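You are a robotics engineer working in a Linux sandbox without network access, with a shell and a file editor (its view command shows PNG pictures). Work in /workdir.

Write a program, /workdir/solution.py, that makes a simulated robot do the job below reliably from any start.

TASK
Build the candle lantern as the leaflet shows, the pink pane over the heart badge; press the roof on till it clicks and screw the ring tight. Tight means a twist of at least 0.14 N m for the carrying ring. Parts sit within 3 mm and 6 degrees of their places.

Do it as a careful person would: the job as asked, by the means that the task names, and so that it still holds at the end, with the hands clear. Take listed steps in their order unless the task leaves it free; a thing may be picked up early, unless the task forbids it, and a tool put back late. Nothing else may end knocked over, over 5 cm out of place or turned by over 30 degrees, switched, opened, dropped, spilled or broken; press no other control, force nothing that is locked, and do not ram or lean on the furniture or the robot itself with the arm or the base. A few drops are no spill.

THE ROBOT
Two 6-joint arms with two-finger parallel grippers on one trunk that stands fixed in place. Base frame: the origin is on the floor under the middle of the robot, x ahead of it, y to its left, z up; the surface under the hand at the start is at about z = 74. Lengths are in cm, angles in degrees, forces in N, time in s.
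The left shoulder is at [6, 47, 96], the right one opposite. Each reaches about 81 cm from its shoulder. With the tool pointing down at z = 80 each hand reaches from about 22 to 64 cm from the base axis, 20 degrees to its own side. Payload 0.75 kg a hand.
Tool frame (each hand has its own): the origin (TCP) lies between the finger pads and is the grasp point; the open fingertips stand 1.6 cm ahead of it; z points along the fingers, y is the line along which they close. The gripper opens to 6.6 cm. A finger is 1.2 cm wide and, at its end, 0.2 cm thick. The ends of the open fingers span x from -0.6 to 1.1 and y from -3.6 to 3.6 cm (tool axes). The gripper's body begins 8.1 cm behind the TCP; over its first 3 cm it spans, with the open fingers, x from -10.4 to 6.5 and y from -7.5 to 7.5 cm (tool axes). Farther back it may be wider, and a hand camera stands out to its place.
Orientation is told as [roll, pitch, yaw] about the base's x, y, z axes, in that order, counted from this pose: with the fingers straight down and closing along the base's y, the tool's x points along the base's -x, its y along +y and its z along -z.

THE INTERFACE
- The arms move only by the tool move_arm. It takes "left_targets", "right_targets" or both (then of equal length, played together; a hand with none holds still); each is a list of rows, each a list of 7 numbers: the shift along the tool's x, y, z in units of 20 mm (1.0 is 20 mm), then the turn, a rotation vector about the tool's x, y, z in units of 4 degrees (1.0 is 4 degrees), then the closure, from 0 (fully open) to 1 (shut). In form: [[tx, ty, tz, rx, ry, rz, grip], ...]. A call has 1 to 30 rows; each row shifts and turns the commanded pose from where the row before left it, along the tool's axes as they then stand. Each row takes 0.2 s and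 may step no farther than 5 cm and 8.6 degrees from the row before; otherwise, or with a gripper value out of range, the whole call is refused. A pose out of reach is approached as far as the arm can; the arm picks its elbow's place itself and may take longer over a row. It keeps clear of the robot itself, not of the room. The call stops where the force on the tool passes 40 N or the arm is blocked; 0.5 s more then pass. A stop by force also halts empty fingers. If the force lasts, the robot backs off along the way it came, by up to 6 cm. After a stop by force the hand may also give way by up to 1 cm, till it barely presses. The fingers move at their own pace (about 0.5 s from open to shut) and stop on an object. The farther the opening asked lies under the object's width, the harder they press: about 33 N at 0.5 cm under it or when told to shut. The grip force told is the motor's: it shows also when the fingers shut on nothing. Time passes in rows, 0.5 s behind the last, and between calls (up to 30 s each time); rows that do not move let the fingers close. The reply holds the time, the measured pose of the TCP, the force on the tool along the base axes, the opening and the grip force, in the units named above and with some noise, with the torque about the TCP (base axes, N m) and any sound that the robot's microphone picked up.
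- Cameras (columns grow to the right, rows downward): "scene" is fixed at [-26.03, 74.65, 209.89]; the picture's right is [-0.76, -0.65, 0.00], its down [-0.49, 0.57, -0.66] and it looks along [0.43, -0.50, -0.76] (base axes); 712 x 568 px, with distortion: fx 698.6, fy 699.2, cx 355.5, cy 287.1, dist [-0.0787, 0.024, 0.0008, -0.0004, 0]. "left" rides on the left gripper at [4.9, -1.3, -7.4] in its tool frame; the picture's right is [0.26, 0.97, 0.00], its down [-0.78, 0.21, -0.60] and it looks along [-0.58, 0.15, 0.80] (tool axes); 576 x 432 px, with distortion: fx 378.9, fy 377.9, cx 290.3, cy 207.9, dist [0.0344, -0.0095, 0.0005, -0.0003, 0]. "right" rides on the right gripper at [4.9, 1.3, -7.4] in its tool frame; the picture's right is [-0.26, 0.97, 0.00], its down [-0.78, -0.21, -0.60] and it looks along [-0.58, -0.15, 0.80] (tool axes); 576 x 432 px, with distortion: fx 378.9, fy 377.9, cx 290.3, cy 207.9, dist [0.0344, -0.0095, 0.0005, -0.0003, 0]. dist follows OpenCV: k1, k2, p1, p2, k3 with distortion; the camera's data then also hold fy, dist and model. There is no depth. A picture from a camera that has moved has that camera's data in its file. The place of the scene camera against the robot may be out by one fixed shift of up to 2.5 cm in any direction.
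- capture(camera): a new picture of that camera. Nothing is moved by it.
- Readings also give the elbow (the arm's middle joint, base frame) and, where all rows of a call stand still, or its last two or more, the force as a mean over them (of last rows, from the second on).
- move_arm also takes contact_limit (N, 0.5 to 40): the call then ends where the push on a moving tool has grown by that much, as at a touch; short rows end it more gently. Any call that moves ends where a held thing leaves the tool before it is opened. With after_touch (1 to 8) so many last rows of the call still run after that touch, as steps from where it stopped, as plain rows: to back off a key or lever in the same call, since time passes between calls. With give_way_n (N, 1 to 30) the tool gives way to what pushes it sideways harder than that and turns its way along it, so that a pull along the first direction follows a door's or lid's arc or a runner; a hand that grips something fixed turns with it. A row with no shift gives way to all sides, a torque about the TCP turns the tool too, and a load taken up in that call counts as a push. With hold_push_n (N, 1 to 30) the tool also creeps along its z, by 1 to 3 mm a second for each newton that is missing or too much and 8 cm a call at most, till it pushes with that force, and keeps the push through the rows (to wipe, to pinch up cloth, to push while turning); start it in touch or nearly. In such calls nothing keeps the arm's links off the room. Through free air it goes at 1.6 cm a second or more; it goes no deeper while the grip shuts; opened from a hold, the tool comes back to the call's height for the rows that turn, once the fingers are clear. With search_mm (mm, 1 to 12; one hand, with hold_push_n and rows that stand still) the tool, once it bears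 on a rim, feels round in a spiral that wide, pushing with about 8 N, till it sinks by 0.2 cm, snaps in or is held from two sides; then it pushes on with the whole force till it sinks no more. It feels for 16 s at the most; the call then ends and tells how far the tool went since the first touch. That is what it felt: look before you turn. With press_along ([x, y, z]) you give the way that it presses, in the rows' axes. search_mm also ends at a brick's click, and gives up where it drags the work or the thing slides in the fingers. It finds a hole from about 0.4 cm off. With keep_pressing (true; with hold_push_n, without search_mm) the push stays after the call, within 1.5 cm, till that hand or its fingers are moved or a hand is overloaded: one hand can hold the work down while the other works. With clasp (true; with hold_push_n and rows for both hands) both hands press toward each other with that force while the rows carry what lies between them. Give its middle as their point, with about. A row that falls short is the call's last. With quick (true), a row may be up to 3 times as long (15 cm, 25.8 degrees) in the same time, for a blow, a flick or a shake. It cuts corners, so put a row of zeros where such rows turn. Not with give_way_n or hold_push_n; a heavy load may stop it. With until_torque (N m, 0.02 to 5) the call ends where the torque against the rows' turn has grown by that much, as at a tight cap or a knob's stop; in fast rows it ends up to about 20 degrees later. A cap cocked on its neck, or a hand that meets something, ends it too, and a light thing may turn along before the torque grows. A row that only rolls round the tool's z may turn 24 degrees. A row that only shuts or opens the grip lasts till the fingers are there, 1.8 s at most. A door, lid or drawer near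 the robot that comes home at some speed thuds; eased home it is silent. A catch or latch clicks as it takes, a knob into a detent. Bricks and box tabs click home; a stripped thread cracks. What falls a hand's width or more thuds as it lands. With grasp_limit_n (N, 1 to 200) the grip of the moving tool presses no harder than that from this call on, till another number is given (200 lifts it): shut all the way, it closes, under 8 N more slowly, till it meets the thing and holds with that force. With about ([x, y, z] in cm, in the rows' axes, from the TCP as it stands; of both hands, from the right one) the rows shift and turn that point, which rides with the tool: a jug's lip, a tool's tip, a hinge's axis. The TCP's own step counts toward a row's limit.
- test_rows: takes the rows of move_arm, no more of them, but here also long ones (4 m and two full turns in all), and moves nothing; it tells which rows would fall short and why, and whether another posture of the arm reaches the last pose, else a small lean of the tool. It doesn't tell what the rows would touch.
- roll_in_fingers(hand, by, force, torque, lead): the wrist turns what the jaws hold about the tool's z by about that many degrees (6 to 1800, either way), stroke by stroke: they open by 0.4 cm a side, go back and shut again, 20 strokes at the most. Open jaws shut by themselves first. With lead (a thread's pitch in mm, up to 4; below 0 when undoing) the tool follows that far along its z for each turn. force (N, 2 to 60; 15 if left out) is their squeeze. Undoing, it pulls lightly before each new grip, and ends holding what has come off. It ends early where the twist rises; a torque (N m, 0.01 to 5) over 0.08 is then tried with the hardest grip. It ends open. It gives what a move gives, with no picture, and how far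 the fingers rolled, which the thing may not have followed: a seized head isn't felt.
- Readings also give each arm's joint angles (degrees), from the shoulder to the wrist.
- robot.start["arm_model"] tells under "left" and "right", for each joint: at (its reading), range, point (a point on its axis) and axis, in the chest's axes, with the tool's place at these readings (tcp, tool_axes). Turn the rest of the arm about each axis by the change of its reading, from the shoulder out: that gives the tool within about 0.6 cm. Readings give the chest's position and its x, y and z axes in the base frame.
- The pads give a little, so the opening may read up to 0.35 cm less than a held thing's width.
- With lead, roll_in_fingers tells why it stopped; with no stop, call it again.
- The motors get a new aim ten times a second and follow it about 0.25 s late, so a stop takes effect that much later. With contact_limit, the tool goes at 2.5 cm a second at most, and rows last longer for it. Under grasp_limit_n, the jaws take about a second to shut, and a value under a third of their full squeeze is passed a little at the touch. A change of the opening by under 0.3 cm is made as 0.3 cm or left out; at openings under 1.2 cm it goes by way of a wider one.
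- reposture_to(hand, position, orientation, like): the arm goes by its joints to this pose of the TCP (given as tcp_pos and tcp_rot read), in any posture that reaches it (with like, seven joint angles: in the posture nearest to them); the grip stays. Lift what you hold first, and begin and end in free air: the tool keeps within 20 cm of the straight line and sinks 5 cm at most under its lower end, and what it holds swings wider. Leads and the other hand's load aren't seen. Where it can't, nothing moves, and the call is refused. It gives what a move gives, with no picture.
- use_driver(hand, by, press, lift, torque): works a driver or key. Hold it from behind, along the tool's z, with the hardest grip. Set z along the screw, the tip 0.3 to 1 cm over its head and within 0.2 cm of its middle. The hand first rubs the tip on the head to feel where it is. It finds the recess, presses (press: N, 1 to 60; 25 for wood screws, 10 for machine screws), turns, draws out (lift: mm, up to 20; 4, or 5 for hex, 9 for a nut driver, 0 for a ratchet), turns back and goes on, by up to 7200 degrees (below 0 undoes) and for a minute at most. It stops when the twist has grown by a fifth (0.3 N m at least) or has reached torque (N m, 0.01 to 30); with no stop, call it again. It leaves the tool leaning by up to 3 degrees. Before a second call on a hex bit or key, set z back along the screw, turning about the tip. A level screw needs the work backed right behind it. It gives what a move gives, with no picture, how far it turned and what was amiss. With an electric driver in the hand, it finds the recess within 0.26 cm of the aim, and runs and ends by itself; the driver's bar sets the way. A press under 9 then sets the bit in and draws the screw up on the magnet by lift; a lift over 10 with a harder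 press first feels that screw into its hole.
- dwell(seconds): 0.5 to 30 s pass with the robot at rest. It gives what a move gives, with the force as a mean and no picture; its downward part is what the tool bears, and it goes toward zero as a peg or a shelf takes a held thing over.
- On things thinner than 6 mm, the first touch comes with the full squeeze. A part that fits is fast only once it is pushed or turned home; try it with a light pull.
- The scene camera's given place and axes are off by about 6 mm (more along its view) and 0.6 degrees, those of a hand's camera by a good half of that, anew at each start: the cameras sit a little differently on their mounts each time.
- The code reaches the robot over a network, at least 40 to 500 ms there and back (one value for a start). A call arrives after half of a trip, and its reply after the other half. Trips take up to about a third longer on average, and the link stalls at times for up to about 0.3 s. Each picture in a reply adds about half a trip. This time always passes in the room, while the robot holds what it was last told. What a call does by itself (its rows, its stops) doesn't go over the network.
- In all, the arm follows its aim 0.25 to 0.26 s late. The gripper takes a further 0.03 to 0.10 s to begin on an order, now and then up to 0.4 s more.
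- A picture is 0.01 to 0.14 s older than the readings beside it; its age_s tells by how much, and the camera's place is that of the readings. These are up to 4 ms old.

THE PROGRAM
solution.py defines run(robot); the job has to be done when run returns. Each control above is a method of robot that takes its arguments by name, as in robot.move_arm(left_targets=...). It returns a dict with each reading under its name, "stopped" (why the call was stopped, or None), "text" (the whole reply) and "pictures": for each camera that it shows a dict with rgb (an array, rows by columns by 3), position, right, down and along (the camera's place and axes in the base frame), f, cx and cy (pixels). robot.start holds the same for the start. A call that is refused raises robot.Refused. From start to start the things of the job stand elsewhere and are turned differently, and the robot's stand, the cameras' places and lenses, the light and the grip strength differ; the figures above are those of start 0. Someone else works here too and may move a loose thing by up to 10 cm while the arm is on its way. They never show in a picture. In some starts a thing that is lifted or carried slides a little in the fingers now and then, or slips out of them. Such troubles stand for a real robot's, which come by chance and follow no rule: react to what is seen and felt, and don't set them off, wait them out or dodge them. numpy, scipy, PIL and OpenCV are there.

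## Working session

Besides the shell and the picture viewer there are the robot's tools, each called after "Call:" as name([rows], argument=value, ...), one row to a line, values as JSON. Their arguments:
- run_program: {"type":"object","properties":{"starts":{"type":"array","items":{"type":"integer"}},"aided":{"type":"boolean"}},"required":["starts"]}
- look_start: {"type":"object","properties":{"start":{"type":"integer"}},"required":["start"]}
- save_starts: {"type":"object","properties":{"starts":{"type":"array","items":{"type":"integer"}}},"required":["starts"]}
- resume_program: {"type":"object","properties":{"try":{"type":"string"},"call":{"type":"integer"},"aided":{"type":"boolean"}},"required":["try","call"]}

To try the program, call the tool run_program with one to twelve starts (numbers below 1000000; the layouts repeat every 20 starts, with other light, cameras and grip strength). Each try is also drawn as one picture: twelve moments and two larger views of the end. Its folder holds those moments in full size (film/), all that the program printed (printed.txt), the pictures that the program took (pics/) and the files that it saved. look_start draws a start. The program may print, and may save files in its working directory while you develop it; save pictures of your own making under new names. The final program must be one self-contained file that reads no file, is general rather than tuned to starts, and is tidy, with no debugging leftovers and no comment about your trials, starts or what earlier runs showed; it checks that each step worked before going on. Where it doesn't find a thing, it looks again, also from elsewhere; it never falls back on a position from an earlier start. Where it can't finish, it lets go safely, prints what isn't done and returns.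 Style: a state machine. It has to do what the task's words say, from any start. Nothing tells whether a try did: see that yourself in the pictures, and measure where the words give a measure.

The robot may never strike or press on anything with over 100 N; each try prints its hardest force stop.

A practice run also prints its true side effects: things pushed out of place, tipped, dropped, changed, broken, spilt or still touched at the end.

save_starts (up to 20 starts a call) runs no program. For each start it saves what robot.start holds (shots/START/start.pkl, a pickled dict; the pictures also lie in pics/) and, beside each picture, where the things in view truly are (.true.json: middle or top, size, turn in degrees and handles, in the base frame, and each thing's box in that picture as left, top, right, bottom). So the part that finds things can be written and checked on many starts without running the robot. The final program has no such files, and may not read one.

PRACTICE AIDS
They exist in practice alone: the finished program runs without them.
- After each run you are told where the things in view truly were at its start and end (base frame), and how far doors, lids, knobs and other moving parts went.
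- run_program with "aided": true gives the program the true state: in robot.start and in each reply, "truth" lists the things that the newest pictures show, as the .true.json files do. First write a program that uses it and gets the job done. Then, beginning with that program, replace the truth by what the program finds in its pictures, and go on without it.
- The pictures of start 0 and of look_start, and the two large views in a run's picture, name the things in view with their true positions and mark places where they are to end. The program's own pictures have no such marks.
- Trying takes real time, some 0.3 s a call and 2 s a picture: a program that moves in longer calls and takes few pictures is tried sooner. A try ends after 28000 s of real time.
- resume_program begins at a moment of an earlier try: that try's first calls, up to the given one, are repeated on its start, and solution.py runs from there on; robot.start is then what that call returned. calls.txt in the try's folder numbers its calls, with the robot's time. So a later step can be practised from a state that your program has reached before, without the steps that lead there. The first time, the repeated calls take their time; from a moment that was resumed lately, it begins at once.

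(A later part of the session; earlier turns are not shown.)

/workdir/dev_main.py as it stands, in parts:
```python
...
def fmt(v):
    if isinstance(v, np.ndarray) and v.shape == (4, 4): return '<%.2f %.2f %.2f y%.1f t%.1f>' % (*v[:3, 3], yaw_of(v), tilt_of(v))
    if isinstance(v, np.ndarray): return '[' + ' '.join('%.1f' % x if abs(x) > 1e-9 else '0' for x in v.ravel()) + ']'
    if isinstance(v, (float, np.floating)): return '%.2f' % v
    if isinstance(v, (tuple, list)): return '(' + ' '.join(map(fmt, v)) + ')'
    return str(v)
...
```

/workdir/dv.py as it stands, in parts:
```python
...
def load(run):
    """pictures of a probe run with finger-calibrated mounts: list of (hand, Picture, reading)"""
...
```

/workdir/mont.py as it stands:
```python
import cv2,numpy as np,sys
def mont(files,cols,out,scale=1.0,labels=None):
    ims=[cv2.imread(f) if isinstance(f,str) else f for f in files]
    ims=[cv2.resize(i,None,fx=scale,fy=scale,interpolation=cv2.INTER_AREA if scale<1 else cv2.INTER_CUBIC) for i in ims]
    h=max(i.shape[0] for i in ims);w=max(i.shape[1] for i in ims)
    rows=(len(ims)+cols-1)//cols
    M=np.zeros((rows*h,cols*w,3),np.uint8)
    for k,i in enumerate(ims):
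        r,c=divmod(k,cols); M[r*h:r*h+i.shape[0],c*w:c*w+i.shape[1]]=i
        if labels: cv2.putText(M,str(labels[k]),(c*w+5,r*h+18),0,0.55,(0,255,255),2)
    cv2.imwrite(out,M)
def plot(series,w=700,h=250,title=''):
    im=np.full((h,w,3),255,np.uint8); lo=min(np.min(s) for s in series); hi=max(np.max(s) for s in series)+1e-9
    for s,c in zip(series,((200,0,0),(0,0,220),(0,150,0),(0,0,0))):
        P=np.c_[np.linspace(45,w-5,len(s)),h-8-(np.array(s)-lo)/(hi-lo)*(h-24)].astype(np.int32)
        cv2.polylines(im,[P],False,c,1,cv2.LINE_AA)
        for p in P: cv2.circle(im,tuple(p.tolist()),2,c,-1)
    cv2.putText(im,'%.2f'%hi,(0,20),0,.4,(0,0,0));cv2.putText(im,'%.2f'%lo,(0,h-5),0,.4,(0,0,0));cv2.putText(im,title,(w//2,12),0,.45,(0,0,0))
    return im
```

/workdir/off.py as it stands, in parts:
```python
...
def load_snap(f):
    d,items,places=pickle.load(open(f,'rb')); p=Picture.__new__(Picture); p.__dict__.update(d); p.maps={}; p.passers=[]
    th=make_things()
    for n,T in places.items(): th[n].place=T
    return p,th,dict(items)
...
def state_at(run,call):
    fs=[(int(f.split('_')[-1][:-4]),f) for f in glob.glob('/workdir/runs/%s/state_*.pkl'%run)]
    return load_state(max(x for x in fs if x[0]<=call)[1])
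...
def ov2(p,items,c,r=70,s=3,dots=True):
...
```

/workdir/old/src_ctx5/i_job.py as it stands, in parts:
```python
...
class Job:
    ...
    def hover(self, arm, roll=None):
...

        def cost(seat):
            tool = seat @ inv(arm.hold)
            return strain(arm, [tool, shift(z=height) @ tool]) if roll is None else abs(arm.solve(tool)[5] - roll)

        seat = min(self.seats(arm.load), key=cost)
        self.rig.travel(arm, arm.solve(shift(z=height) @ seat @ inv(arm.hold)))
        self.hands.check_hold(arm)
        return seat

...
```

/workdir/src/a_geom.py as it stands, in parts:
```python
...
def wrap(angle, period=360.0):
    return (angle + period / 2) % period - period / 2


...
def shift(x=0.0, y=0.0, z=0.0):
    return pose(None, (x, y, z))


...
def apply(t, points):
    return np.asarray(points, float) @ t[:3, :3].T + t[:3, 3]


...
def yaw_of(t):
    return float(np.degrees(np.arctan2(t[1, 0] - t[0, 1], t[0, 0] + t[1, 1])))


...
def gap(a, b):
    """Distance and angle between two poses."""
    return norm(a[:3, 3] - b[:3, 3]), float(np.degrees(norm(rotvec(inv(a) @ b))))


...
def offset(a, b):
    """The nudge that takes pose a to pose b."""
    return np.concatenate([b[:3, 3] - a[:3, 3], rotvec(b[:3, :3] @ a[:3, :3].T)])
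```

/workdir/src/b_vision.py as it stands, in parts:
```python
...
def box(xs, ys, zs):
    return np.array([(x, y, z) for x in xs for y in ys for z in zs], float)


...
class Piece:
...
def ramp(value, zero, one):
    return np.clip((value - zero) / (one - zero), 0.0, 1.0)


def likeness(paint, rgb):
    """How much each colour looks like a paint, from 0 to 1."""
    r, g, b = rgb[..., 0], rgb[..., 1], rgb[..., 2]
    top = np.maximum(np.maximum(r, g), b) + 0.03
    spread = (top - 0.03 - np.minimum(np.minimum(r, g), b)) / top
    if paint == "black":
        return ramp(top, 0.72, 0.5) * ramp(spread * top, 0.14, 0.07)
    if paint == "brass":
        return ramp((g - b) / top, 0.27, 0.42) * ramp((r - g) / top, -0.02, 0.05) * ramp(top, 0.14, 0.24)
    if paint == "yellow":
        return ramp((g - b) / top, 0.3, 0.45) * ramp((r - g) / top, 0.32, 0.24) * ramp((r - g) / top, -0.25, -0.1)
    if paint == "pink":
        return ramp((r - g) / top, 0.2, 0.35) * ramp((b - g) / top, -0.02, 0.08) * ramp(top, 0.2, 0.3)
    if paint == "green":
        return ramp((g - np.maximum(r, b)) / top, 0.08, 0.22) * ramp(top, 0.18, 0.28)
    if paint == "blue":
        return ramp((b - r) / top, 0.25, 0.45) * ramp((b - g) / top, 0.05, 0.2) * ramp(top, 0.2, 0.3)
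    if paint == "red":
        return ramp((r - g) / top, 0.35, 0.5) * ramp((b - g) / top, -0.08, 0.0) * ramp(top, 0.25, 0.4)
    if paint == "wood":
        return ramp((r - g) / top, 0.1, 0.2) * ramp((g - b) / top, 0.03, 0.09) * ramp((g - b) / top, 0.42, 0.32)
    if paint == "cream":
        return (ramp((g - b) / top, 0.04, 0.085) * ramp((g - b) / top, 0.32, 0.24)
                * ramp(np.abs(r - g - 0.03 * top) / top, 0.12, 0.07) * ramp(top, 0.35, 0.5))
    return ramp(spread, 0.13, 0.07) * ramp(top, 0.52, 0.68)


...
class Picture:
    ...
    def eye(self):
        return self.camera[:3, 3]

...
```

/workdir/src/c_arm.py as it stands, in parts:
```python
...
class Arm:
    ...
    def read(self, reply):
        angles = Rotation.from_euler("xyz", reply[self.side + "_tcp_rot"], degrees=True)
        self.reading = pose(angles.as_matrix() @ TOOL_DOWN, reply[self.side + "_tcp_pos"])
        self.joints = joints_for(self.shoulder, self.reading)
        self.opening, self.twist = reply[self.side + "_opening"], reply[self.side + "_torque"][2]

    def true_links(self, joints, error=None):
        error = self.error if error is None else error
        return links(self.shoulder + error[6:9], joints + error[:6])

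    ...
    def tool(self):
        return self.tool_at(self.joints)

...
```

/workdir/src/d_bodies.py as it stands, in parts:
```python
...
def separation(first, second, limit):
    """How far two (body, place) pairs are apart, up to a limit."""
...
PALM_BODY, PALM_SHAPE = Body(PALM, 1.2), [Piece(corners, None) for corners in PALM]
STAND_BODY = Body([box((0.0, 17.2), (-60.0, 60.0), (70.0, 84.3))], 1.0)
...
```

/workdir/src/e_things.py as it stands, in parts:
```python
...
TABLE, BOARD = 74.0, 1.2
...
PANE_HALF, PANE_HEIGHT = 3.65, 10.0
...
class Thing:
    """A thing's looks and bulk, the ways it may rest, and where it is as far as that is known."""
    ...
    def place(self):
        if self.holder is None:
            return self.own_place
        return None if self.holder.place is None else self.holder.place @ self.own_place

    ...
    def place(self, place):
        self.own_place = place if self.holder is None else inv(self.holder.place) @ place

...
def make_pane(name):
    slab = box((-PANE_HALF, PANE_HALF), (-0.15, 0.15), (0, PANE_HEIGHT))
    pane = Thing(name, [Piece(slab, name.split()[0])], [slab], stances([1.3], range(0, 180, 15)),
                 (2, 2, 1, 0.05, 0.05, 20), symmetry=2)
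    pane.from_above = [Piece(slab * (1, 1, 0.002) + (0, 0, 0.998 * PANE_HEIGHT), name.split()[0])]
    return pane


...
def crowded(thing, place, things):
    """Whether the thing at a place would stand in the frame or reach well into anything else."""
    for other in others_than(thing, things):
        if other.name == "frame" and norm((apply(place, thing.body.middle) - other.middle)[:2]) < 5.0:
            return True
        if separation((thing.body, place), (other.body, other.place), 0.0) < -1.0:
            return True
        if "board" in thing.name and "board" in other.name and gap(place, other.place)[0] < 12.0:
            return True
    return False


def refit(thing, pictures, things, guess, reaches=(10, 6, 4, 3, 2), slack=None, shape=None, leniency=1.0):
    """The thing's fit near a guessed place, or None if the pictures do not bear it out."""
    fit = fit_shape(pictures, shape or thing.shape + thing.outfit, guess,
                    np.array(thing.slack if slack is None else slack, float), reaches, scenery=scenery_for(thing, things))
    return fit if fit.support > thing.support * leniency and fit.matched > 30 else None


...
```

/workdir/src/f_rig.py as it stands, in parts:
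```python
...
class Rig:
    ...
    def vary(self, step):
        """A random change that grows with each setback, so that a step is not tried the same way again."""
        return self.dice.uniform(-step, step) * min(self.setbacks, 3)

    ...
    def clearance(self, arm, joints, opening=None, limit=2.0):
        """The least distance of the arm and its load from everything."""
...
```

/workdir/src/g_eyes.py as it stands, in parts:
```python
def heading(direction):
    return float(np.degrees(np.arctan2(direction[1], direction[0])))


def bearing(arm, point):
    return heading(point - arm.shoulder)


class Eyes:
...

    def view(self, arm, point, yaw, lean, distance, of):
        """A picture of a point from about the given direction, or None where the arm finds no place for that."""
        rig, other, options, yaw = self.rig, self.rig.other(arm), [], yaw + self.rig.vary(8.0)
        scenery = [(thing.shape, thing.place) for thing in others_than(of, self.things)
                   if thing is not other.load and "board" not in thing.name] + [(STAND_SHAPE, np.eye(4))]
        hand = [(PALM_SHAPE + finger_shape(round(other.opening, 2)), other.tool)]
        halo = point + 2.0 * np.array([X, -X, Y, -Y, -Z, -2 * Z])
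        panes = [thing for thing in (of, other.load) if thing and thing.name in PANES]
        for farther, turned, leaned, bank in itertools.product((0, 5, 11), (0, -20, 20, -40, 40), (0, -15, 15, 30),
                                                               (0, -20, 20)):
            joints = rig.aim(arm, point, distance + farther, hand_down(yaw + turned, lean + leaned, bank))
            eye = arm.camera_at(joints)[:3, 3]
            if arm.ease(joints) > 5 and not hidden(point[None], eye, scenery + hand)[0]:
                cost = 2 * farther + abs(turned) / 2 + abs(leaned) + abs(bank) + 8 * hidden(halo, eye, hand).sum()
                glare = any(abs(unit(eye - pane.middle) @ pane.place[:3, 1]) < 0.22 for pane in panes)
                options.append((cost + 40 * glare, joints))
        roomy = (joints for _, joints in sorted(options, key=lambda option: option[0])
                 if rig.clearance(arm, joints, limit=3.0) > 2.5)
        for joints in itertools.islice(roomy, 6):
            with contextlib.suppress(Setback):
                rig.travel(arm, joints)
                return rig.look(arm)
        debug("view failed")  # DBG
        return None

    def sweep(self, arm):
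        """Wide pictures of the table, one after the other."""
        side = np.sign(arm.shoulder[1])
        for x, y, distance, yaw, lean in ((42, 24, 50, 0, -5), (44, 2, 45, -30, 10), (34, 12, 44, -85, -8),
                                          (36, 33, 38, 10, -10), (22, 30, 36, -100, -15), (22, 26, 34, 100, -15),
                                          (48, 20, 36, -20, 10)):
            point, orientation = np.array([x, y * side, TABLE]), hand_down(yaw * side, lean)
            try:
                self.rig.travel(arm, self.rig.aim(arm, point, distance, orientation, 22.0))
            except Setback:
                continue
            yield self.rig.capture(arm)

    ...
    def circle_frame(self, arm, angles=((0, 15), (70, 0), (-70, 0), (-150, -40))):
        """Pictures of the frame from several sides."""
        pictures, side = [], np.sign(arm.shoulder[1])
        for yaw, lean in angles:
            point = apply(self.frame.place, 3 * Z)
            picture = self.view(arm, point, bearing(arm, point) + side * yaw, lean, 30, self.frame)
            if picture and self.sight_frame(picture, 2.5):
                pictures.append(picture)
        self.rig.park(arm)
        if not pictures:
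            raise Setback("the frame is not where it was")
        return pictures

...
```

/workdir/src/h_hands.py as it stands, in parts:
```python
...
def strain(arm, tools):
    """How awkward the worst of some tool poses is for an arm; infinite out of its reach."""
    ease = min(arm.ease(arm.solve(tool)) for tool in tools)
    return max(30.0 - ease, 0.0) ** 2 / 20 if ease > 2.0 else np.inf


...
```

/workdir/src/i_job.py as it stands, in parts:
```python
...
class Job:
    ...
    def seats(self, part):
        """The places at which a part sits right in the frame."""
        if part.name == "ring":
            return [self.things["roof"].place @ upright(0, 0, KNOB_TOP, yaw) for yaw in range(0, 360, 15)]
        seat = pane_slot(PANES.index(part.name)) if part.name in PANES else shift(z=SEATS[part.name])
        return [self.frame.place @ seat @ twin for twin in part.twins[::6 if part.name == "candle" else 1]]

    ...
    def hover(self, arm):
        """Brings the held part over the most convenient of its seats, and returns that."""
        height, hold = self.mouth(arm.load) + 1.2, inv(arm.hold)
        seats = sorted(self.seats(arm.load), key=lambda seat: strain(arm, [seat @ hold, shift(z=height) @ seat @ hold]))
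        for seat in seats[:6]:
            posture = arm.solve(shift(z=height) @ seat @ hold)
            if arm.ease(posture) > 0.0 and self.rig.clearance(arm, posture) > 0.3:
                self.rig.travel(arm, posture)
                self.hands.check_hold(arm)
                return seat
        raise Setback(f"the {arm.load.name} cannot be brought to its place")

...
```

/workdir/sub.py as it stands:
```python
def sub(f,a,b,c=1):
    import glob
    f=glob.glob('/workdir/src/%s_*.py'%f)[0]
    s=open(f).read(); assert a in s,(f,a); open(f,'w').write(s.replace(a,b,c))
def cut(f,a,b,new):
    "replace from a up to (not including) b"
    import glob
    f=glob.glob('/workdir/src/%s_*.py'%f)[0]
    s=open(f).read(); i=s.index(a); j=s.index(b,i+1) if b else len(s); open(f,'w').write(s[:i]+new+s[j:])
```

View /workdir/v/a.png

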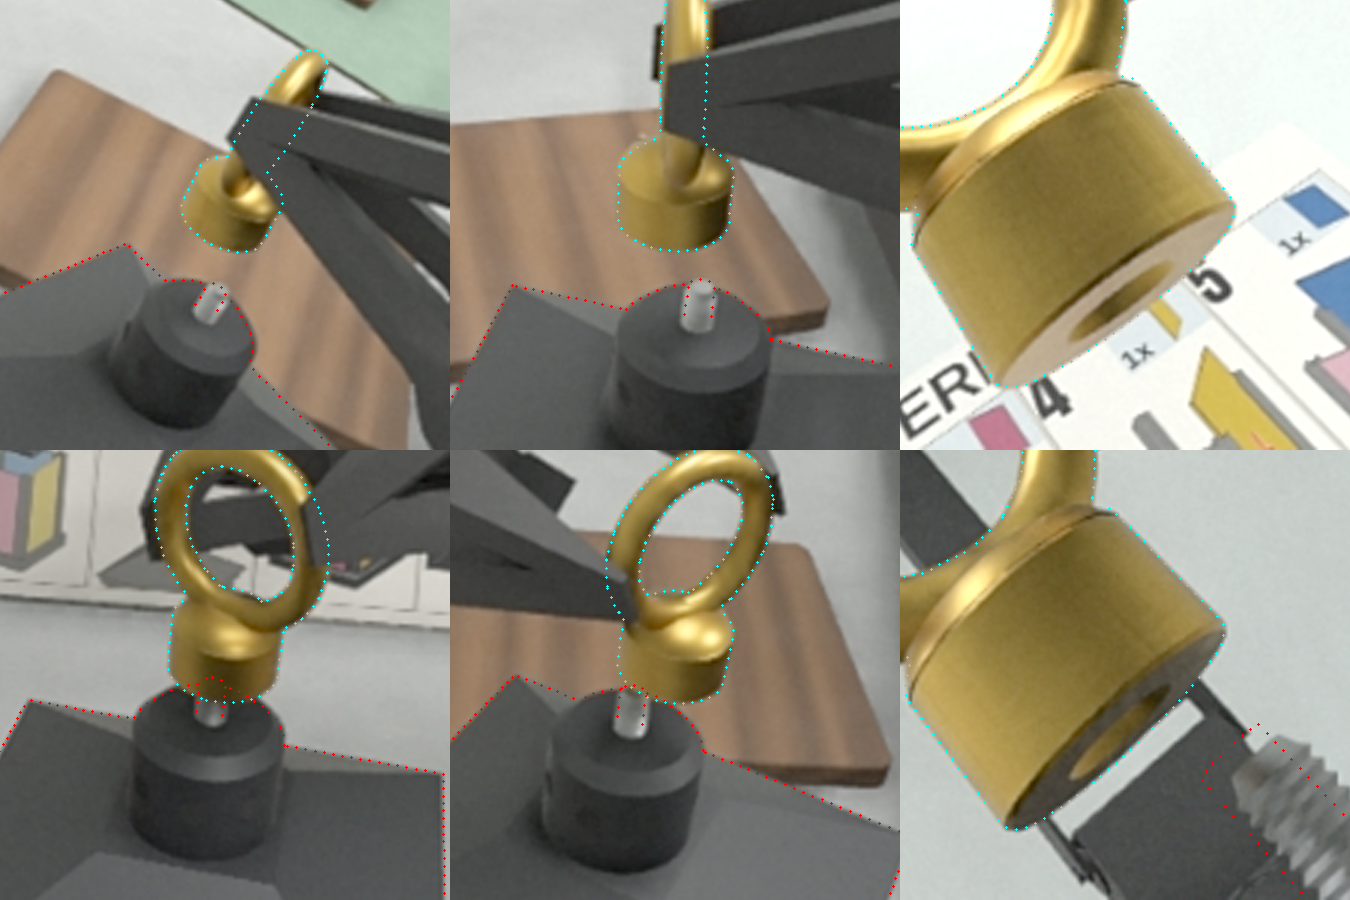

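```bash
cd /workdir; cat > e1.py <<'E'
from sub import *
sub('g','''    def view(self, arm, point, yaw, lean, distance, of):
        """A picture of a point from about the given direction, or None where the arm finds no place for that."""
''','''    def view(self, arm, point, yaw, lean, distance, of, earlier=()):
        """A picture of a point from about the given direction, unlike earlier ones; None if the arm finds no place."""
''')
sub('g','''                options.append((cost + 40 * glare, joints))
''','''                alike = sum(ramp(abs(wrap(heading(eye - point) - heading(picture.eye - point))), 50.0, 20.0)
                            for picture in earlier)
                options.append((cost + 40 * glare + 60 * alike, joints))
''')
sub('g','''        side = np.sign(arm.shoulder[1])
        views = [self.view(arm, point, bearing(arm, point) - side * turned, lean, distance, base) for turned in turns]
        return [picture for picture in views if picture]
''','''        pictures, side = [], np.sign(arm.shoulder[1])
        for turned in turns:
            picture = self.view(arm, point, bearing(arm, point) - side * turned, lean, distance, base, pictures)
            pictures += [picture] if picture else []
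        return pictures
''')
sub('e','''    """Whether the thing at a place would stand in the frame or reach well into anything else."""
''','''    """Whether the thing at a place would stand in the frame or reach well into the table or anything else."""
    if apply(place, thing.body.skin)[:, 2].min() < TABLE - 1.0:
        return True
''')
E
python e1.py; cat src/d_bodies.py | sed -n 1,66p; grep -v " sink " runs/026_start64/dbg.txt | awk '$1>=300 && $1<=435' | grep -v " sight " | cut -c1-170
```

```text
# ----------------------------------------------------------------------------------------------
# Coarse bodies for keeping clear of things
# ----------------------------------------------------------------------------------------------
class Body:
    """A union of convex hulls, with points along their edges."""

    def __init__(self, corner_sets, spacing=0.8):
        planes, skin = [], []
        for corners in corner_sets:
            hull = ConvexHull(corners)
            planes.append(np.unique(hull.equations.round(4) + 0.0, axis=0))
            for face, (triangle, neighbours) in enumerate(zip(hull.simplices, hull.neighbors)):
                for k, other in enumerate(neighbours):
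                    if other > face and hull.equations[face, :3] @ hull.equations[other, :3] < 0.999:
                        a, b = corners[np.delete(triangle, k)]
                        skin.append(np.linspace(a, b, int(norm(b - a) / spacing) + 2))
        self.starts = np.cumsum([0] + [len(p) for p in planes[:-1]])
        self.planes, self.skin = np.concatenate(planes), np.unique(np.concatenate(skin).round(2), axis=0)
        self.middle = (self.skin.min(0) + self.skin.max(0)) / 2
        self.half = self.skin.max(0) - self.middle

    def distance(self, points, limit):
        points = points[(np.abs(points - self.middle) < self.half + limit).all(1)]
        if not len(points):
            return limit
        sides = points @ self.planes[:, :3].T + self.planes[:, 3]
        return min(limit, float(np.maximum.reduceat(sides, self.starts, axis=1).min()))


def separation(first, second, limit):
    """How far two (body, place) pairs are apart, up to a limit."""
    (a, at_a), (b, at_b) = first, second
    if norm(apply(at_a, a.middle) - apply(at_b, b.middle)) > norm(a.half) + norm(b.half) + limit:
        return limit
    between = inv(at_a) @ at_b
    return b.distance(apply(inv(between), a.skin), a.distance(apply(between, b.skin), limit))


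def both_fingers(corner_sets, opening):
    return [(corners + (0, opening / 2, 0)) * (1, side, 1) for side in (1, -1) for corners in corner_sets]


FINGER_ROOT = [(-2.04, 0.48, -4.07), (2.07, 0.3, -4.07), (-2.04, 2.27, -4.07), (2.07, 2.27, -4.07)]
FINGER_SEEN = np.concatenate([box((-0.165, 0.853), (0, 0.075), (1.6,)), FINGER_ROOT])
FINGER_FELT = np.concatenate([box((-0.17, 0.86), (0, 0.2), (1.6,)), FINGER_ROOT])
KNUCKLE = np.concatenate([box((-2.1, 2.1), (0.3, 2.3), (-4.0,)), box((-2.6, 2.62), (0.3, 2.3), (-4.9, -6.0)),
                          box((-2.0, 1.8), (0.3, 2.3), (-8.1,))])
PALM = [box((-2.8, 3.0), (-7.5, 7.5), (-11.1, -7.8)), box((3.0, 6.6), (-2.9, 2.9), (-10.5, -6.6)),
        box((-10.5, -2.0), (-2.6, 2.6), (-14.0, -8.0)), box((-3.5, 3.5), (-3.5, 3.5), (-23.0, -11.0))]
PALM_BODY, PALM_SHAPE = Body(PALM, 1.2), [Piece(corners, None) for corners in PALM]
STAND_BODY = Body([box((0.0, 17.2), (-60.0, 60.0), (70.0, 84.3))], 1.0)
STAND_SHAPE = [Piece(box((0.0, 16.0), (-60.0, 60.0), (70.0, 83.0)), None)]
FOREARM_BODY = Body([box((-3.0, 3.0), (-3.5, 3.5), (-2.0, FOREARM))], 2.0)


@functools.lru_cache(None)
def finger_body(opening):
    return Body(both_fingers([FINGER_FELT, KNUCKLE], opening), 0.6)


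@functools.lru_cache(None)
def finger_shape(opening):
    return ([Piece(corners, "black") for corners in both_fingers([FINGER_SEEN], opening)]
            + [Piece(corners, None) for corners in both_fingers([KNUCKLE], opening)])
302 638s == STATE fetch_part
306 646s inspect ring 2 (0.76 250 <34.80 -34.89 74.91 y-141.9 t90.1>)
306 646s chosen ring 59.56 <32.01 -32.83 76.42 y-33.7 t151.3> <32.40 -2.89 93.93 y-11.2 t90.0> 0.60
311 665s last look ring (0.97 195 [-1.9 1.0 0.1 -0.2 -0.2 -0.0])
316 673s closed 0.68 0.60
316 673s took [0.3 -0.7 -1.1 -0.4 0.2 -0.2]
317 675s REPLY move_arm stopped in row 6 (right hand): the held thing left the tool; the commanded pose is now the measured one {}
317 675s SETBACK the right arm was stopped: stopped in row 6 (right hand): the held thing left the tool; the commanded pose is now the measured one
317 675s == STATE recover
321 688s == STATE check_frame
335 723s == STATE fetch_part
339 730s inspect ring 2 (0.90 253 <34.53 -33.30 74.86 y-155.7 t80.7>)
339 730s chosen ring 50.37 <31.57 -32.55 77.09 y-3.9 t126.1> <32.40 -2.89 93.93 y-11.2 t90.0> 0.60
343 746s last look ring (0.96 194 [-1.7 -0.6 -0.3 0.1 -0.0 0.1])
349 756s closed 0.00 0.60
351 759s SETBACK the fingers missed the ring
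351 759s == STATE recover
355 771s == STATE check_frame
369 807s == STATE fetch_part
373 814s inspect ring 2 (0.92 296 <33.93 -33.59 74.83 y-142.3 t77.8>)
373 814s chosen ring 29.73 <31.80 -32.81 76.21 y-153.4 t154.3> <33.84 -2.32 93.03 y-61.3 t90.0> 3.45
376 822s last look ring (0.99 228 [-0.4 -1.0 -0.5 -0.1 -0.2 0.2])
381 830s closed 3.46 3.45
381 830s took [1.5 0.7 1.6 0.1 -0.4 -0.1]
382 832s lifted -3.28
382 832s == STATE fit_ring
390 851s gauge left 100 0.78 [0.7 0.7 -0.4 -0.0 0.1 -0.1] (31 0.66 [-0.5 -1.0 -1.2 -0.8 0.5 8.6])
390 851s gauge left 151 0.88 [-0.1 -0.3 0.0 0.2 -0.1 0.0] (101 0.86 [1.7 0.1 -0.8 -1.9 -1.4 11.9])
390 851s gauge right 101 0.83 [-3.2 1.0 -0.7 0.1 -0.1 -0.1] (230 0.89 [2.3 -0.3 -2.3 -1.3 -3.6 11.4])
390 851s gauged [1.4 -0.7 -1.5 -1.4 -2.4 11.1] [0.5 0.4 0.4 0.6 0.7 1.0]
392 854s hover [-0.1 -0.0 1.9]
394 858s sunk [0.5 0.2 -4.2] True
394 858s INSERTED ring 0 [0 0]
402 872s gauge no base
402 872s gauge left 114 0.84 [0.0 0.4 0.0 -0.0 0.0 -0.1] (94 0.91 [0.4 0.2 0.6 -0.7 0.3 1.0])
402 872s gauge right 50 0.96 [-2.3 1.6 -1.0 0.0 -0.0 -0.3] (225 0.86 [-0.1 -0.3 -0.2 0.2 -1.0 1.7])
402 872s gauged [0.1 -0.3 -0.3 0.3 -0.4 1.2] [0.5 0.6 0.5 0.6 0.8 1.0]
402 872s on the stud [0.0 0.0 3.4]
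404 875s REPLY move_arm None {'right hand out of reach, approached as far as the arm can': "row 3 (row 3: the arm would meet the robot's body; short by 1.1 cm and 0.0 deg
404 875s SETBACK the right arm was stopped: right hand out of reach, approached as far as the arm can
404 875s == STATE recover
408 888s == STATE check_frame
423 923s == STATE check_part
427 929s gauge right 103 0.97 [0.2 0.1 0.1 -0.0 0.0 0.1] (71 0.66 [-0.5 -0.9 1.0 -1.2 1.4 0.2])
427 929s gauge right 98 0.92 [0.6 -0.6 -0.1 -0.0 0.1 -0.1] (113 0.86 [-0.4 -0.3 0.8 0.4 0.1 0.1])
427 929s gauged [-0.2 -0.3 0.5 -0.1 0.6 0.1] [1.2 1.3 1.7 1.3 1.1 1.4]
427 929s sits ring right [0.0 -0.0 0.1] 0.58
427 929s == STATE screw_ring
430 934s last look ring (0.76 107 [0.8 1.0 -0.0 -0.1 0.1 0.6])
434 940s closed 0.47 0.42
```

```bash
cd /workdir; cat > p3.py <<'E'
from off import *
run='026_start64'
job=state_at(run,404)
for n,name,k,r in pickle.load(open('/workdir/runs/%s/log.pkl'%run,'rb')):
    if n in (403,404):
        a=job.right; a.read(r); print(n,r['text'][:600]); print(a.joints,[l[:3,3] for l in a.true_links(a.joints)], a.tool[:3,:3]); print(job.rig.clearance(a,a.joints,limit=8))
E
python p3.py; grep -h "robot's body" runs/0*/dbg.txt | cut -c1-200 | head
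```

```text
403 time_s: 873.7
left_tcp_pos: [36.73, 6.94, 100.18]
left_tcp_rot: [-1.9, -27.3, -118.8]
left_contact_force: [-2.6, 3.4, -1.0]
left_mean force: [-3.09, 3.13, -2.18]
left_torque: [0.0, -0.1, -0.03]
left_opening: 6.6
left_finger_force: 0.1
left_joint angles: [42.2, 25.6, 0.0, 69.3, 27.2, 81.5, -80.4]
left_elbow: [19.6, 34.72, 120.5]
right_tcp_pos: [32.48, -2.15, 93.23]
right_tcp_rot: [-41.1, 84.5, 124.1]
right_contact_force: [0.3, 1.1, -0.8]
right_mean force: [-0.43, -0.53, 0.12]
right_torque: [-0.09, -0.01, -0.03]
right_opening: 4.9
right_finger_force: 0.0
right_joint angles: [81.8, 47.0, 0.0, 78.
[ 81.78  46.99  78.54 -82.88  92.82 -50.43] [array([  6.1 , -46.82,  95.73]), array([  6.1 , -46.82,  95.73]), array([  9.58, -21.  , 111.76]), array([12.84,  3.26, 94.42]), array([12.84,  3.26, 94.42]), array([12.84,  3.26, 94.42]), array([32.32, -1.06, 93.51])] [[ 0.04 -0.22  0.98]
 [-0.04 -0.98 -0.22]
 [ 1.   -0.03 -0.05]]
0.14285322229497655
404 time_s: 874.8
left_tcp_pos: [36.75, 6.91, 100.21]
left_tcp_rot: [-1.9, -27.3, -118.9]
left_contact_force: [-2.8, 2.5, -1.8]
left_torque: [-0.01, -0.12, -0.06]
left_opening: 6.6
left_finger_force: 0.0
left_joint angles: [42.2, 25.6, 0.0, 69.2, 27.2, 81.5, -80.4]
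left_elbow: [19.6, 34.72, 120.5]
right_tcp_pos: [30.41, -1.74, 93.45]
right_tcp_rot: [-44.8, 84.7, 119.8]
right_contact_force: [2.4, -7.2, 1.4]
right_torque: [0.08, -0.31, 0.08]
right_opening: 4.9
right_finger_force: 0.0
right_joint angles: [84.1, 47.6, 0.0, 77.2, -81.5, 95.6, -50.8]
right_elbow: [8.7, -20.96, 111.9]
right hand out of r
[ 84.14  47.5   77.3  -81.51  95.54 -50.74] [array([  6.1 , -46.82,  95.73]), array([  6.1 , -46.82,  95.73]), array([  8.52, -20.74, 111.53]), array([10.81,  3.86, 94.5 ]), array([10.81,  3.86, 94.5 ]), array([10.81,  3.86, 94.5 ]), array([30.24, -0.68, 93.72])] [[ 0.03 -0.23  0.97]
 [-0.04 -0.97 -0.23]
 [ 1.   -0.03 -0.04]]
-0.8973914950206734
53 156s REPLY move_arm None {'right hand out of reach, approached as far as the arm can': "row 18 (row 18: the arm would meet the robot's body; short by 0.9 cm and 1.0 degrees)"}
404 875s REPLY move_arm None {'right hand out of reach, approached as far as the arm can': "row 3 (row 3: the arm would meet the robot's body; short by 1.1 cm and 0.0 degrees)"}
```

```bash
cd /workdir; grep -v " sink " runs/026_start75/dbg.txt | awk '($1>=95 && $1<=150)||($1>=350 && $1<=395)' | grep -v -E " sight | gauge " | cut -c1-150; echo; grep -v " sink " runs/026_start78/dbg.txt | awk '($1>=195 && $1<=258)' | grep -v -E " sight | gauge " | cut -c1-150
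```

```text
98 245s inspect candle 2 (0.89 209 <46.77 -48.07 73.97 y-1.3 t0.2>)
98 245s chosen candle 0.58 <46.78 -48.07 79.02 y0.0 t180.0> <29.20 -1.45 80.65 y0.0 t180.0> 3.80
101 249s last look candle (1.00 160 [0.4 -0.6 -0.0 -0.1 -0.0 -0.1])
104 254s closed 3.66 3.80
104 254s took [1.5 0.7 0.9 -0.1 -0.2 -0.1]
105 256s lifted 1.37
105 256s == STATE fit_candle
106 259s REPLY move_arm stopped in row 7 (right hand): the held thing left the tool; the commanded pose is now the measured one {}
106 259s SETBACK the right arm was stopped: stopped in row 7 (right hand): the held thing left the tool; the commanded pose is now the measured one
106 259s == STATE recover
109 265s == STATE check_frame
123 303s == STATE fetch_part
127 310s inspect candle 2 (0.98 118 <49.34 -37.66 73.96 y4.4 t0.3>)
127 310s chosen candle -3.42 <49.35 -37.67 79.01 y0.0 t180.0> <29.20 -1.44 80.65 y0.0 t180.0> 3.80
130 317s last look candle (0.94 149 [-1.1 -0.3 -0.0 -0.1 -0.1 0.1])
135 324s closed 3.66 3.80
135 324s took [0.7 -0.0 -0.0 -0.1 -0.4 -0.1]
136 326s lifted 0.08
136 326s == STATE fit_candle
146 347s gauged [0.2 3.1 -4.5 0.0 0.2 -0.0] [0.4 0.3 0.6 0.5 0.5 1.0]
149 354s hover [0.1 0.6 1.9]
354 761s == STATE fetch_part
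358 769s inspect ring 2 (0.86 278 <27.77 -16.47 74.95 y-8.8 t81.4>)
358 769s chosen ring 20.90 <27.19 -19.34 76.36 y-76.4 t170.8> <28.21 -1.44 93.66 y-20.0 t90.0> 3.45
362 782s last look ring None
362 782s SETBACK the ring is no longer where it was
362 782s == STATE recover
364 789s == STATE check_frame
378 826s == STATE fetch_part
382 834s inspect ring 2 (0.79 210 <31.28 -9.58 75.26 y-9.9 t102.8>)
382 834s chosen ring 39.50 <32.12 -12.06 75.93 y132.2 t148.3> <29.04 -3.46 92.50 y-90.8 t100.4> 0.60
385 841s last look ring (0.97 208 [2.2 0.2 0.4 -0.2 0.1 0.4])
389 847s closed 0.71 0.60
389 847s took [0.4 -0.1 -0.3 -0.3 -0.1 -0.3]
390 849s lifted 1.42
390 849s == STATE fit_ring

198 444s gauged [-0.0 0.2 -0.5 -0.1 -0.2 -0.2] [5.0 4.5 4.9 2.7 1.9 2.4]
198 444s sits pink pane left [-0.0 0.0 -0.1] 0.23
198 444s == STATE fetch_part
202 452s inspect yellow pane 2 (0.97 192 <28.75 4.51 75.35 y97.8 t0.0>)
202 452s chosen yellow pane 26.79 <28.75 4.51 84.15 y97.8 t150.0> <32.75 -10.55 84.40 y88.0 t150.0> 0.30
205 459s last look yellow pane None
205 459s SETBACK the yellow pane is no longer where it was
205 459s == STATE recover
207 466s == STATE check_frame
221 501s == STATE fetch_part
225 509s inspect yellow pane 2 (0.90 174 <28.75 4.47 75.29 y98.3 t0.0>)
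225 509s chosen yellow pane 24.07 <28.75 4.47 84.09 y98.3 t150.0> <32.76 -10.53 84.40 y88.0 t150.0> 0.30
228 516s last look yellow pane None
228 516s SETBACK the yellow pane is no longer where it was
228 516s == STATE recover
230 522s == STATE check_frame
244 558s == STATE fetch_part
248 567s inspect yellow pane 2 (0.70 136 <28.79 4.45 75.27 y97.5 t0.0>)
248 567s chosen yellow pane 20.45 <28.79 4.45 84.07 y97.6 t150.0> <32.77 -10.55 84.40 y88.0 t150.0> 0.30
251 574s last look yellow pane (0.28 48 [0.4 -1.2 -0.0 0.0 0.0 0.3])
254 578s closed 0.18 0.30
254 578s took [1.0 0.2 -0.3 -0.0 -0.1 0.0]
255 580s lifted 1.78
255 580s == STATE fit_pane
```

```bash
cd /workdir; cat > p3.py <<'E'
from off import *
ims=[]
for run,f in (('026_start78','s205a'),('026_start78','s251a'),('026_start75','s362a'),('026_start74','s041a')):
    p,th,its=load_snap(f'runs/{run}/{f}_take.pkl')
    n,T=list(its.items())[0]
    ims.append(ov2(p,[(th[n],T)],apply(T,(10 if 'pane' in n else 2)*Z),r=200,s=2)[::1,::1])
im=np.vstack([np.hstack(ims[:2]),np.hstack(ims[2:])])
cv2.imwrite('v/a.png',cv2.resize(im,None,fx=.75,fy=.75,interpolation=cv2.INTER_AREA))
E
python p3.py && echo ok
```

```text
ok
```

View /workdir/v/a.png

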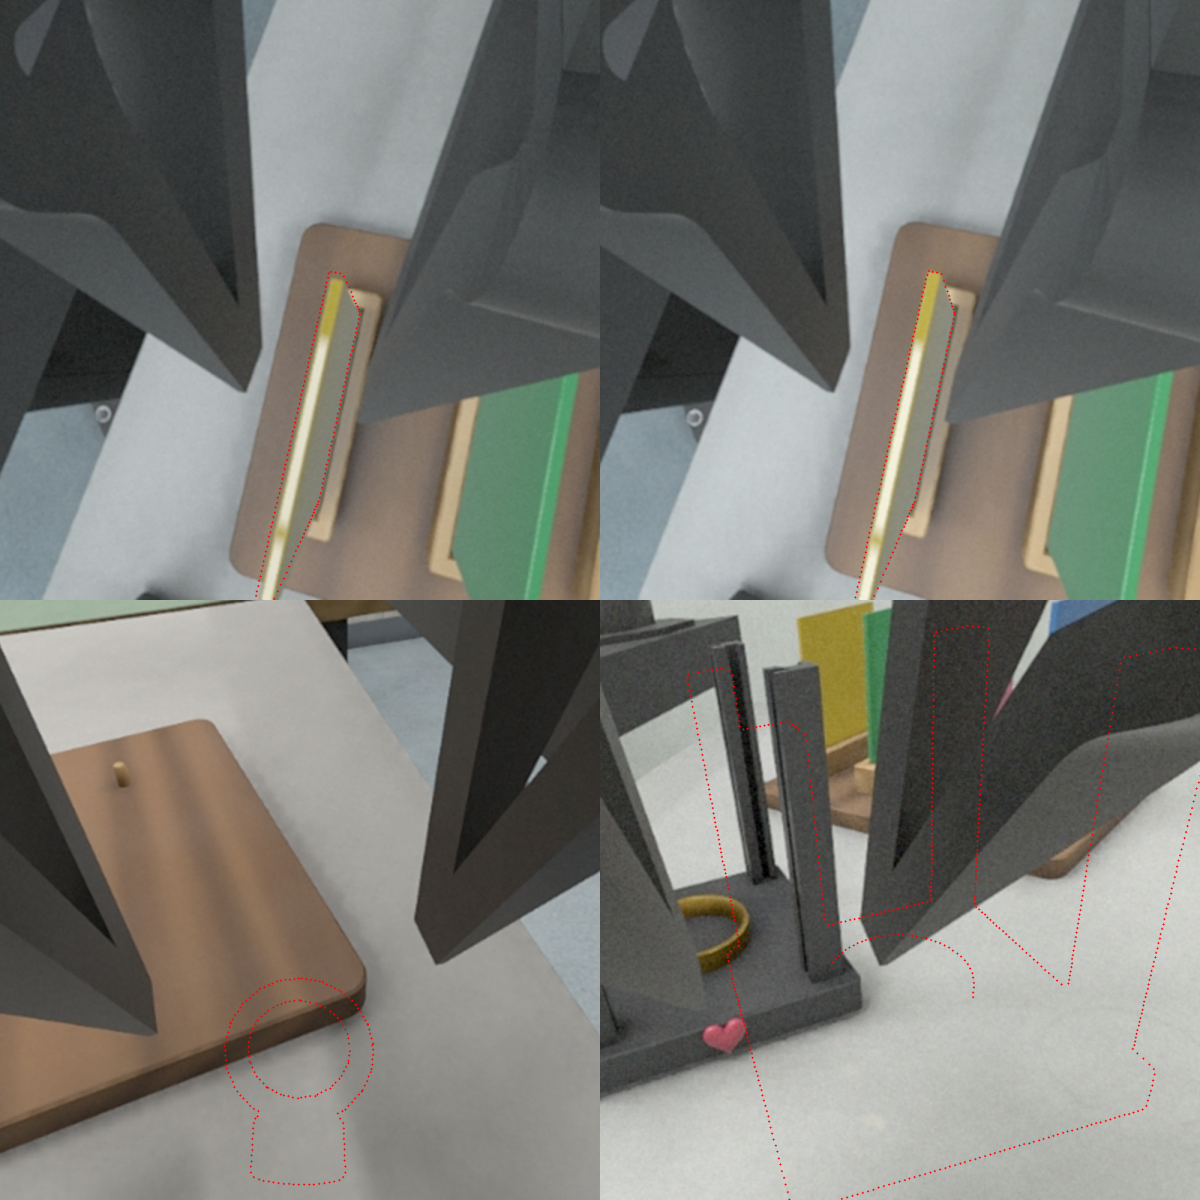

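```bash
cd /workdir; cat > e1.py <<'E'
from sub import *
sub('b','''    if paint == "black":
        return ramp(top, 0.72''','''    if paint.startswith("glossy"):
        return np.maximum(likeness(paint.split()[1], rgb), ramp(top, 1.2, 1.4))
    if paint == "black":
        return ramp(top, 0.72''')
sub('e','''    slab = box((-PANE_HALF, PANE_HALF), (-0.15, 0.15), (0, PANE_HEIGHT))
    pane = Thing(name, [Piece(slab, name.split()[0])], [slab]''','''    slab, paint = box((-PANE_HALF, PANE_HALF), (-0.15, 0.15), (0, PANE_HEIGHT)), name.split()[0]
    pane = Thing(name, [Piece(slab, paint)], [slab]''')
sub('e','''0.998 * PANE_HEIGHT), name.split()[0])]''','''0.998 * PANE_HEIGHT), "glossy " + paint)]''')
sub('i','''        seats = sorted(self.seats(arm.load), key=lambda seat: strain(arm, [seat @ hold, shift(z=height) @ seat @ hold]))
        for seat in seats[:6]:
''','''
        def cost(seat):
            withdrawn = seat @ hold @ shift(z=-arm.grasp.approach)
            cramped = separation((PALM_BODY, withdrawn), (STAND_BODY, np.eye(4)), 1.0) < 0.3
            return strain(arm, [seat @ hold, shift(z=height) @ seat @ hold]) + 15 * cramped + self.rig.vary(3.0)

        for seat in sorted(self.seats(arm.load), key=cost)[:8]:
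''')
E
python e1.py; cat > p3.py <<'E'
from off import *
import glob
res=[]
for f in sorted(glob.glob('runs/02[56]_*/s*_take.pkl')):
    p,th,its=load_snap(f); n,T=list(its.items())[0]
    if 'pane' not in n: continue
    p.murky=p.blind
    t=th[n]; plumb=np.abs(t.place[2,:3])>.8
    slack=np.concatenate([np.where(plumb,.02,.2),np.where(plumb,1.5,.05)])
    fit=refit(t,[p],th,t.place,(14,10,6,4),slack,t.from_above,0.1)
    res.append((round(fit.support,2),fit.matched,n[:4],f[9:-9],fmt(offset(T,fit.place)*[10,10,10,57,57,57])))
for r in sorted(res)[:8]: print(r)
print(len(res), max(np.abs(eval(r[4].replace(' ',','))).max() for r in res))
E
python p3.py
```

```text
(0.53, 89, 'gree', 'start75/s285a', '[0 0 0 0 0 0]')
(0.61, 108, 'gree', 'start76/s322a', '[0 0 0 0 0 0]')
(0.65, 116, 'gree', 'start79/s225a', '[0 0 0 0 0 0]')
(0.67, 114, 'gree', 'start77/s276a', '[0 0 0 0 0 0]')
(0.85, 165, 'gree', 'start66/s260a', '[-0.0 0.0 -0.0 0.0 -0.0 -0.0]')
(0.86, 142, 'pink', 'start75/s168a', '[0 0 0 0 0 0]')
(0.87, 78, 'pink', 'start78/s167a', '[0 0 0 0 0 0]')
(0.87, 116, 'gree', 'start78/s370a', '[0 0 0 0 0 0]')
58 1.3
```

```bash
cd /workdir; grep -l -i crack runs/*/dbg.txt | head; cat > p3.py <<'E'
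from off import *
import glob
for run in sorted(glob.glob('runs/02[56]_*')):
    S=[pickle.load(open(f,'rb')) for f in sorted(glob.glob(run+'/state_*.pkl'),key=lambda f:int(f.split('_')[-1][:-4]))]
    i=max(k for k,s in enumerate(S) if s['state']=='screw_ring')
    a,b=S[i]['things']['frame'][0],S[i+1]['things']['frame'][0]
    T=[l.split() for l in open(run+'/dbg.txt') if ' tighten ' in l]
    print(run[9:],'frame turned %.1f moved %.2f'%(wrap(yaw_of(b)-yaw_of(a)),gap(a,b)[0]),' '.join('%s@%.0f/%s'%(t[3],float(t[4]),t[5][1:]) for t in T[-4:]),len(T))
E
python p3.py
```

```text
start0 frame turned -3.1 moved 0.14 0.34@9/.18 0.34@10/.18 0.34@12/.18 0.36@13/.18 14
start13 frame turned -3.8 moved 0.43 0.33@8/.17 0.34@9/.17 0.33@10/.17 0.49@10/.20 12
start61 frame turned -12.5 moved 1.10 0.31@-0/.22 0.53@1/.22 2
start62 frame turned -5.3 moved 0.04 0.33@7/.17 0.29@9/.17 0.39@9/.17 0.65@10/.20 11
start63 frame turned -2.8 moved 0.07 0.33@-0/.20 0.55@1/.20 2
start64 frame turned -2.4 moved 0.32 0.29@0/.19 0.44@1/.20 2
start66 frame turned -5.5 moved 0.19 0.30@-0/.19 0.55@1/.19 2
start68 frame turned -0.2 moved 0.35 0.55@-0/.20 1
start74 frame turned -4.2 moved 0.12 0.29@0/.19 0.41@1/.19 0.56@1/.19 3
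start75 frame turned -1.0 moved 0.06 0.21@-0/.19 0.37@0/.19 0.58@1/.20 3
start76 frame turned -4.7 moved 0.36 0.08@-0/.19 0.35@0/.19 0.61@1/.19 3
start77 frame turned -7.9 moved 0.28 0.30@10/.18 0.34@11/.18 0.37@12/.18 0.60@12/.18 14
start78 frame turned -8.1 moved 0.83 0.32@0/.19 0.53@1/.20 2
start79 frame turned -0.3 moved 0.16 0.30@9/.18 0.36@10/.18 0.32@12/.18 0.32@12/.18 14
```

```bash
cd /workdir; for r in runs/02[56]_*; do echo -n "${r:9} "; grep " stroke " $r/dbg.txt | awk '{printf "%s ", $5}'; grep " stroke " $r/dbg.txt | tail -2 | awk '{printf "| %s+%s z%s", $NF, $4, $(NF-1)}'; echo; done; grep -h "REPLY" runs/026_start79/dbg.txt runs/026_start61/dbg.txt | cut -c1-250
```

```text
start0 0.10 0.09 0.09 0.06 0.07 0.07 0.12 -0.19 | 1077.06+179.64 z-0.8]| 1256.70+171.40 z-0.3]
start13 0.08 0.08 0.09 0.11 0.08 0.10 0.07 -0.26 | 1077.52+179.53 z-1.2]| 1257.04+177.04 z-0.8]
start61 0.06 0.10 0.08 0.15 0.10 0.10 0.10 0.11 0.10 | 1256.23+179.75 z-0.9]| 1435.98+30.04 z-0.2]
start62 0.11 0.08 0.05 0.08 0.10 0.13 0.09 0.29 | 1076.96+179.35 z-0.8]| 1256.31+179.38 z-0.7]
start63 0.06 0.09 0.12 0.11 0.08 0.10 0.12 0.19 0.11 | 1255.62+179.30 z-0.3]| 1434.93+22.70 z0.1]
start64 0.09 0.11 0.13 0.07 0.13 0.06 0.13 0.15 0.02 | 1255.90+179.48 z-0.3]| 1435.38+22.21 z0.0]
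start66 0.11 0.10 0.12 0.05 0.08 0.09 0.08 0.18 0.07 | 1256.94+179.41 z-1.0]| 1436.35+23.29 z-0.3]
start68 0.09 0.11 0.10 0.11 0.13 0.11 0.07 0.17 0.16 | 1255.73+179.37 z-0.5]| 1435.09+20.35 z-0.1]
start74 0.09 0.07 0.12 0.10 0.13 0.10 0.07 0.16 -0.08 | 1255.40+179.31 z-0.7]| 1434.71+25.11 z-0.2]
start75 0.13 0.11 0.11 0.09 0.10 0.09 0.07 0.08 0.01 | 1232.92+179.49 z-0.6]| 1412.42+28.54 z-0.2]
start76 0.10 0.10 0.10 0.14 0.12 0.05 0.13 0.20 -0.17 | 1255.68+179.43 z-0.8]| 1435.11+25.26 z-0.3]
start77 0.11 0.11 0.13 0.12 0.09 0.10 0.10 0.26 | 1075.46+179.35 z-1.2]| 1254.81+179.05 z-0.8]
start78 0.07 0.11 0.02 0.11 0.13 0.08 0.08 0.10 0.05 | 1256.79+179.51 z-0.7]| 1436.30+26.92 z-0.1]
start79 0.06 0.09 0.10 0.08 0.07 0.09 0.09 -0.27 | 1076.63+179.46 z-1.0]| 1256.09+171.65 z-1.0]
285 631s REPLY move_arm None {'heard': 'snap'}
397 916s REPLY move_arm stopped in row 30 (right hand): the torque grew by the amount asked; the commanded pose is now the measured one {}
343 813s REPLY move_arm None {'heard': 'snap'}
479 1177s REPLY move_arm stopped in row 6 (right hand): the torque grew by the amount asked; the commanded pose is now the measured one {}
```

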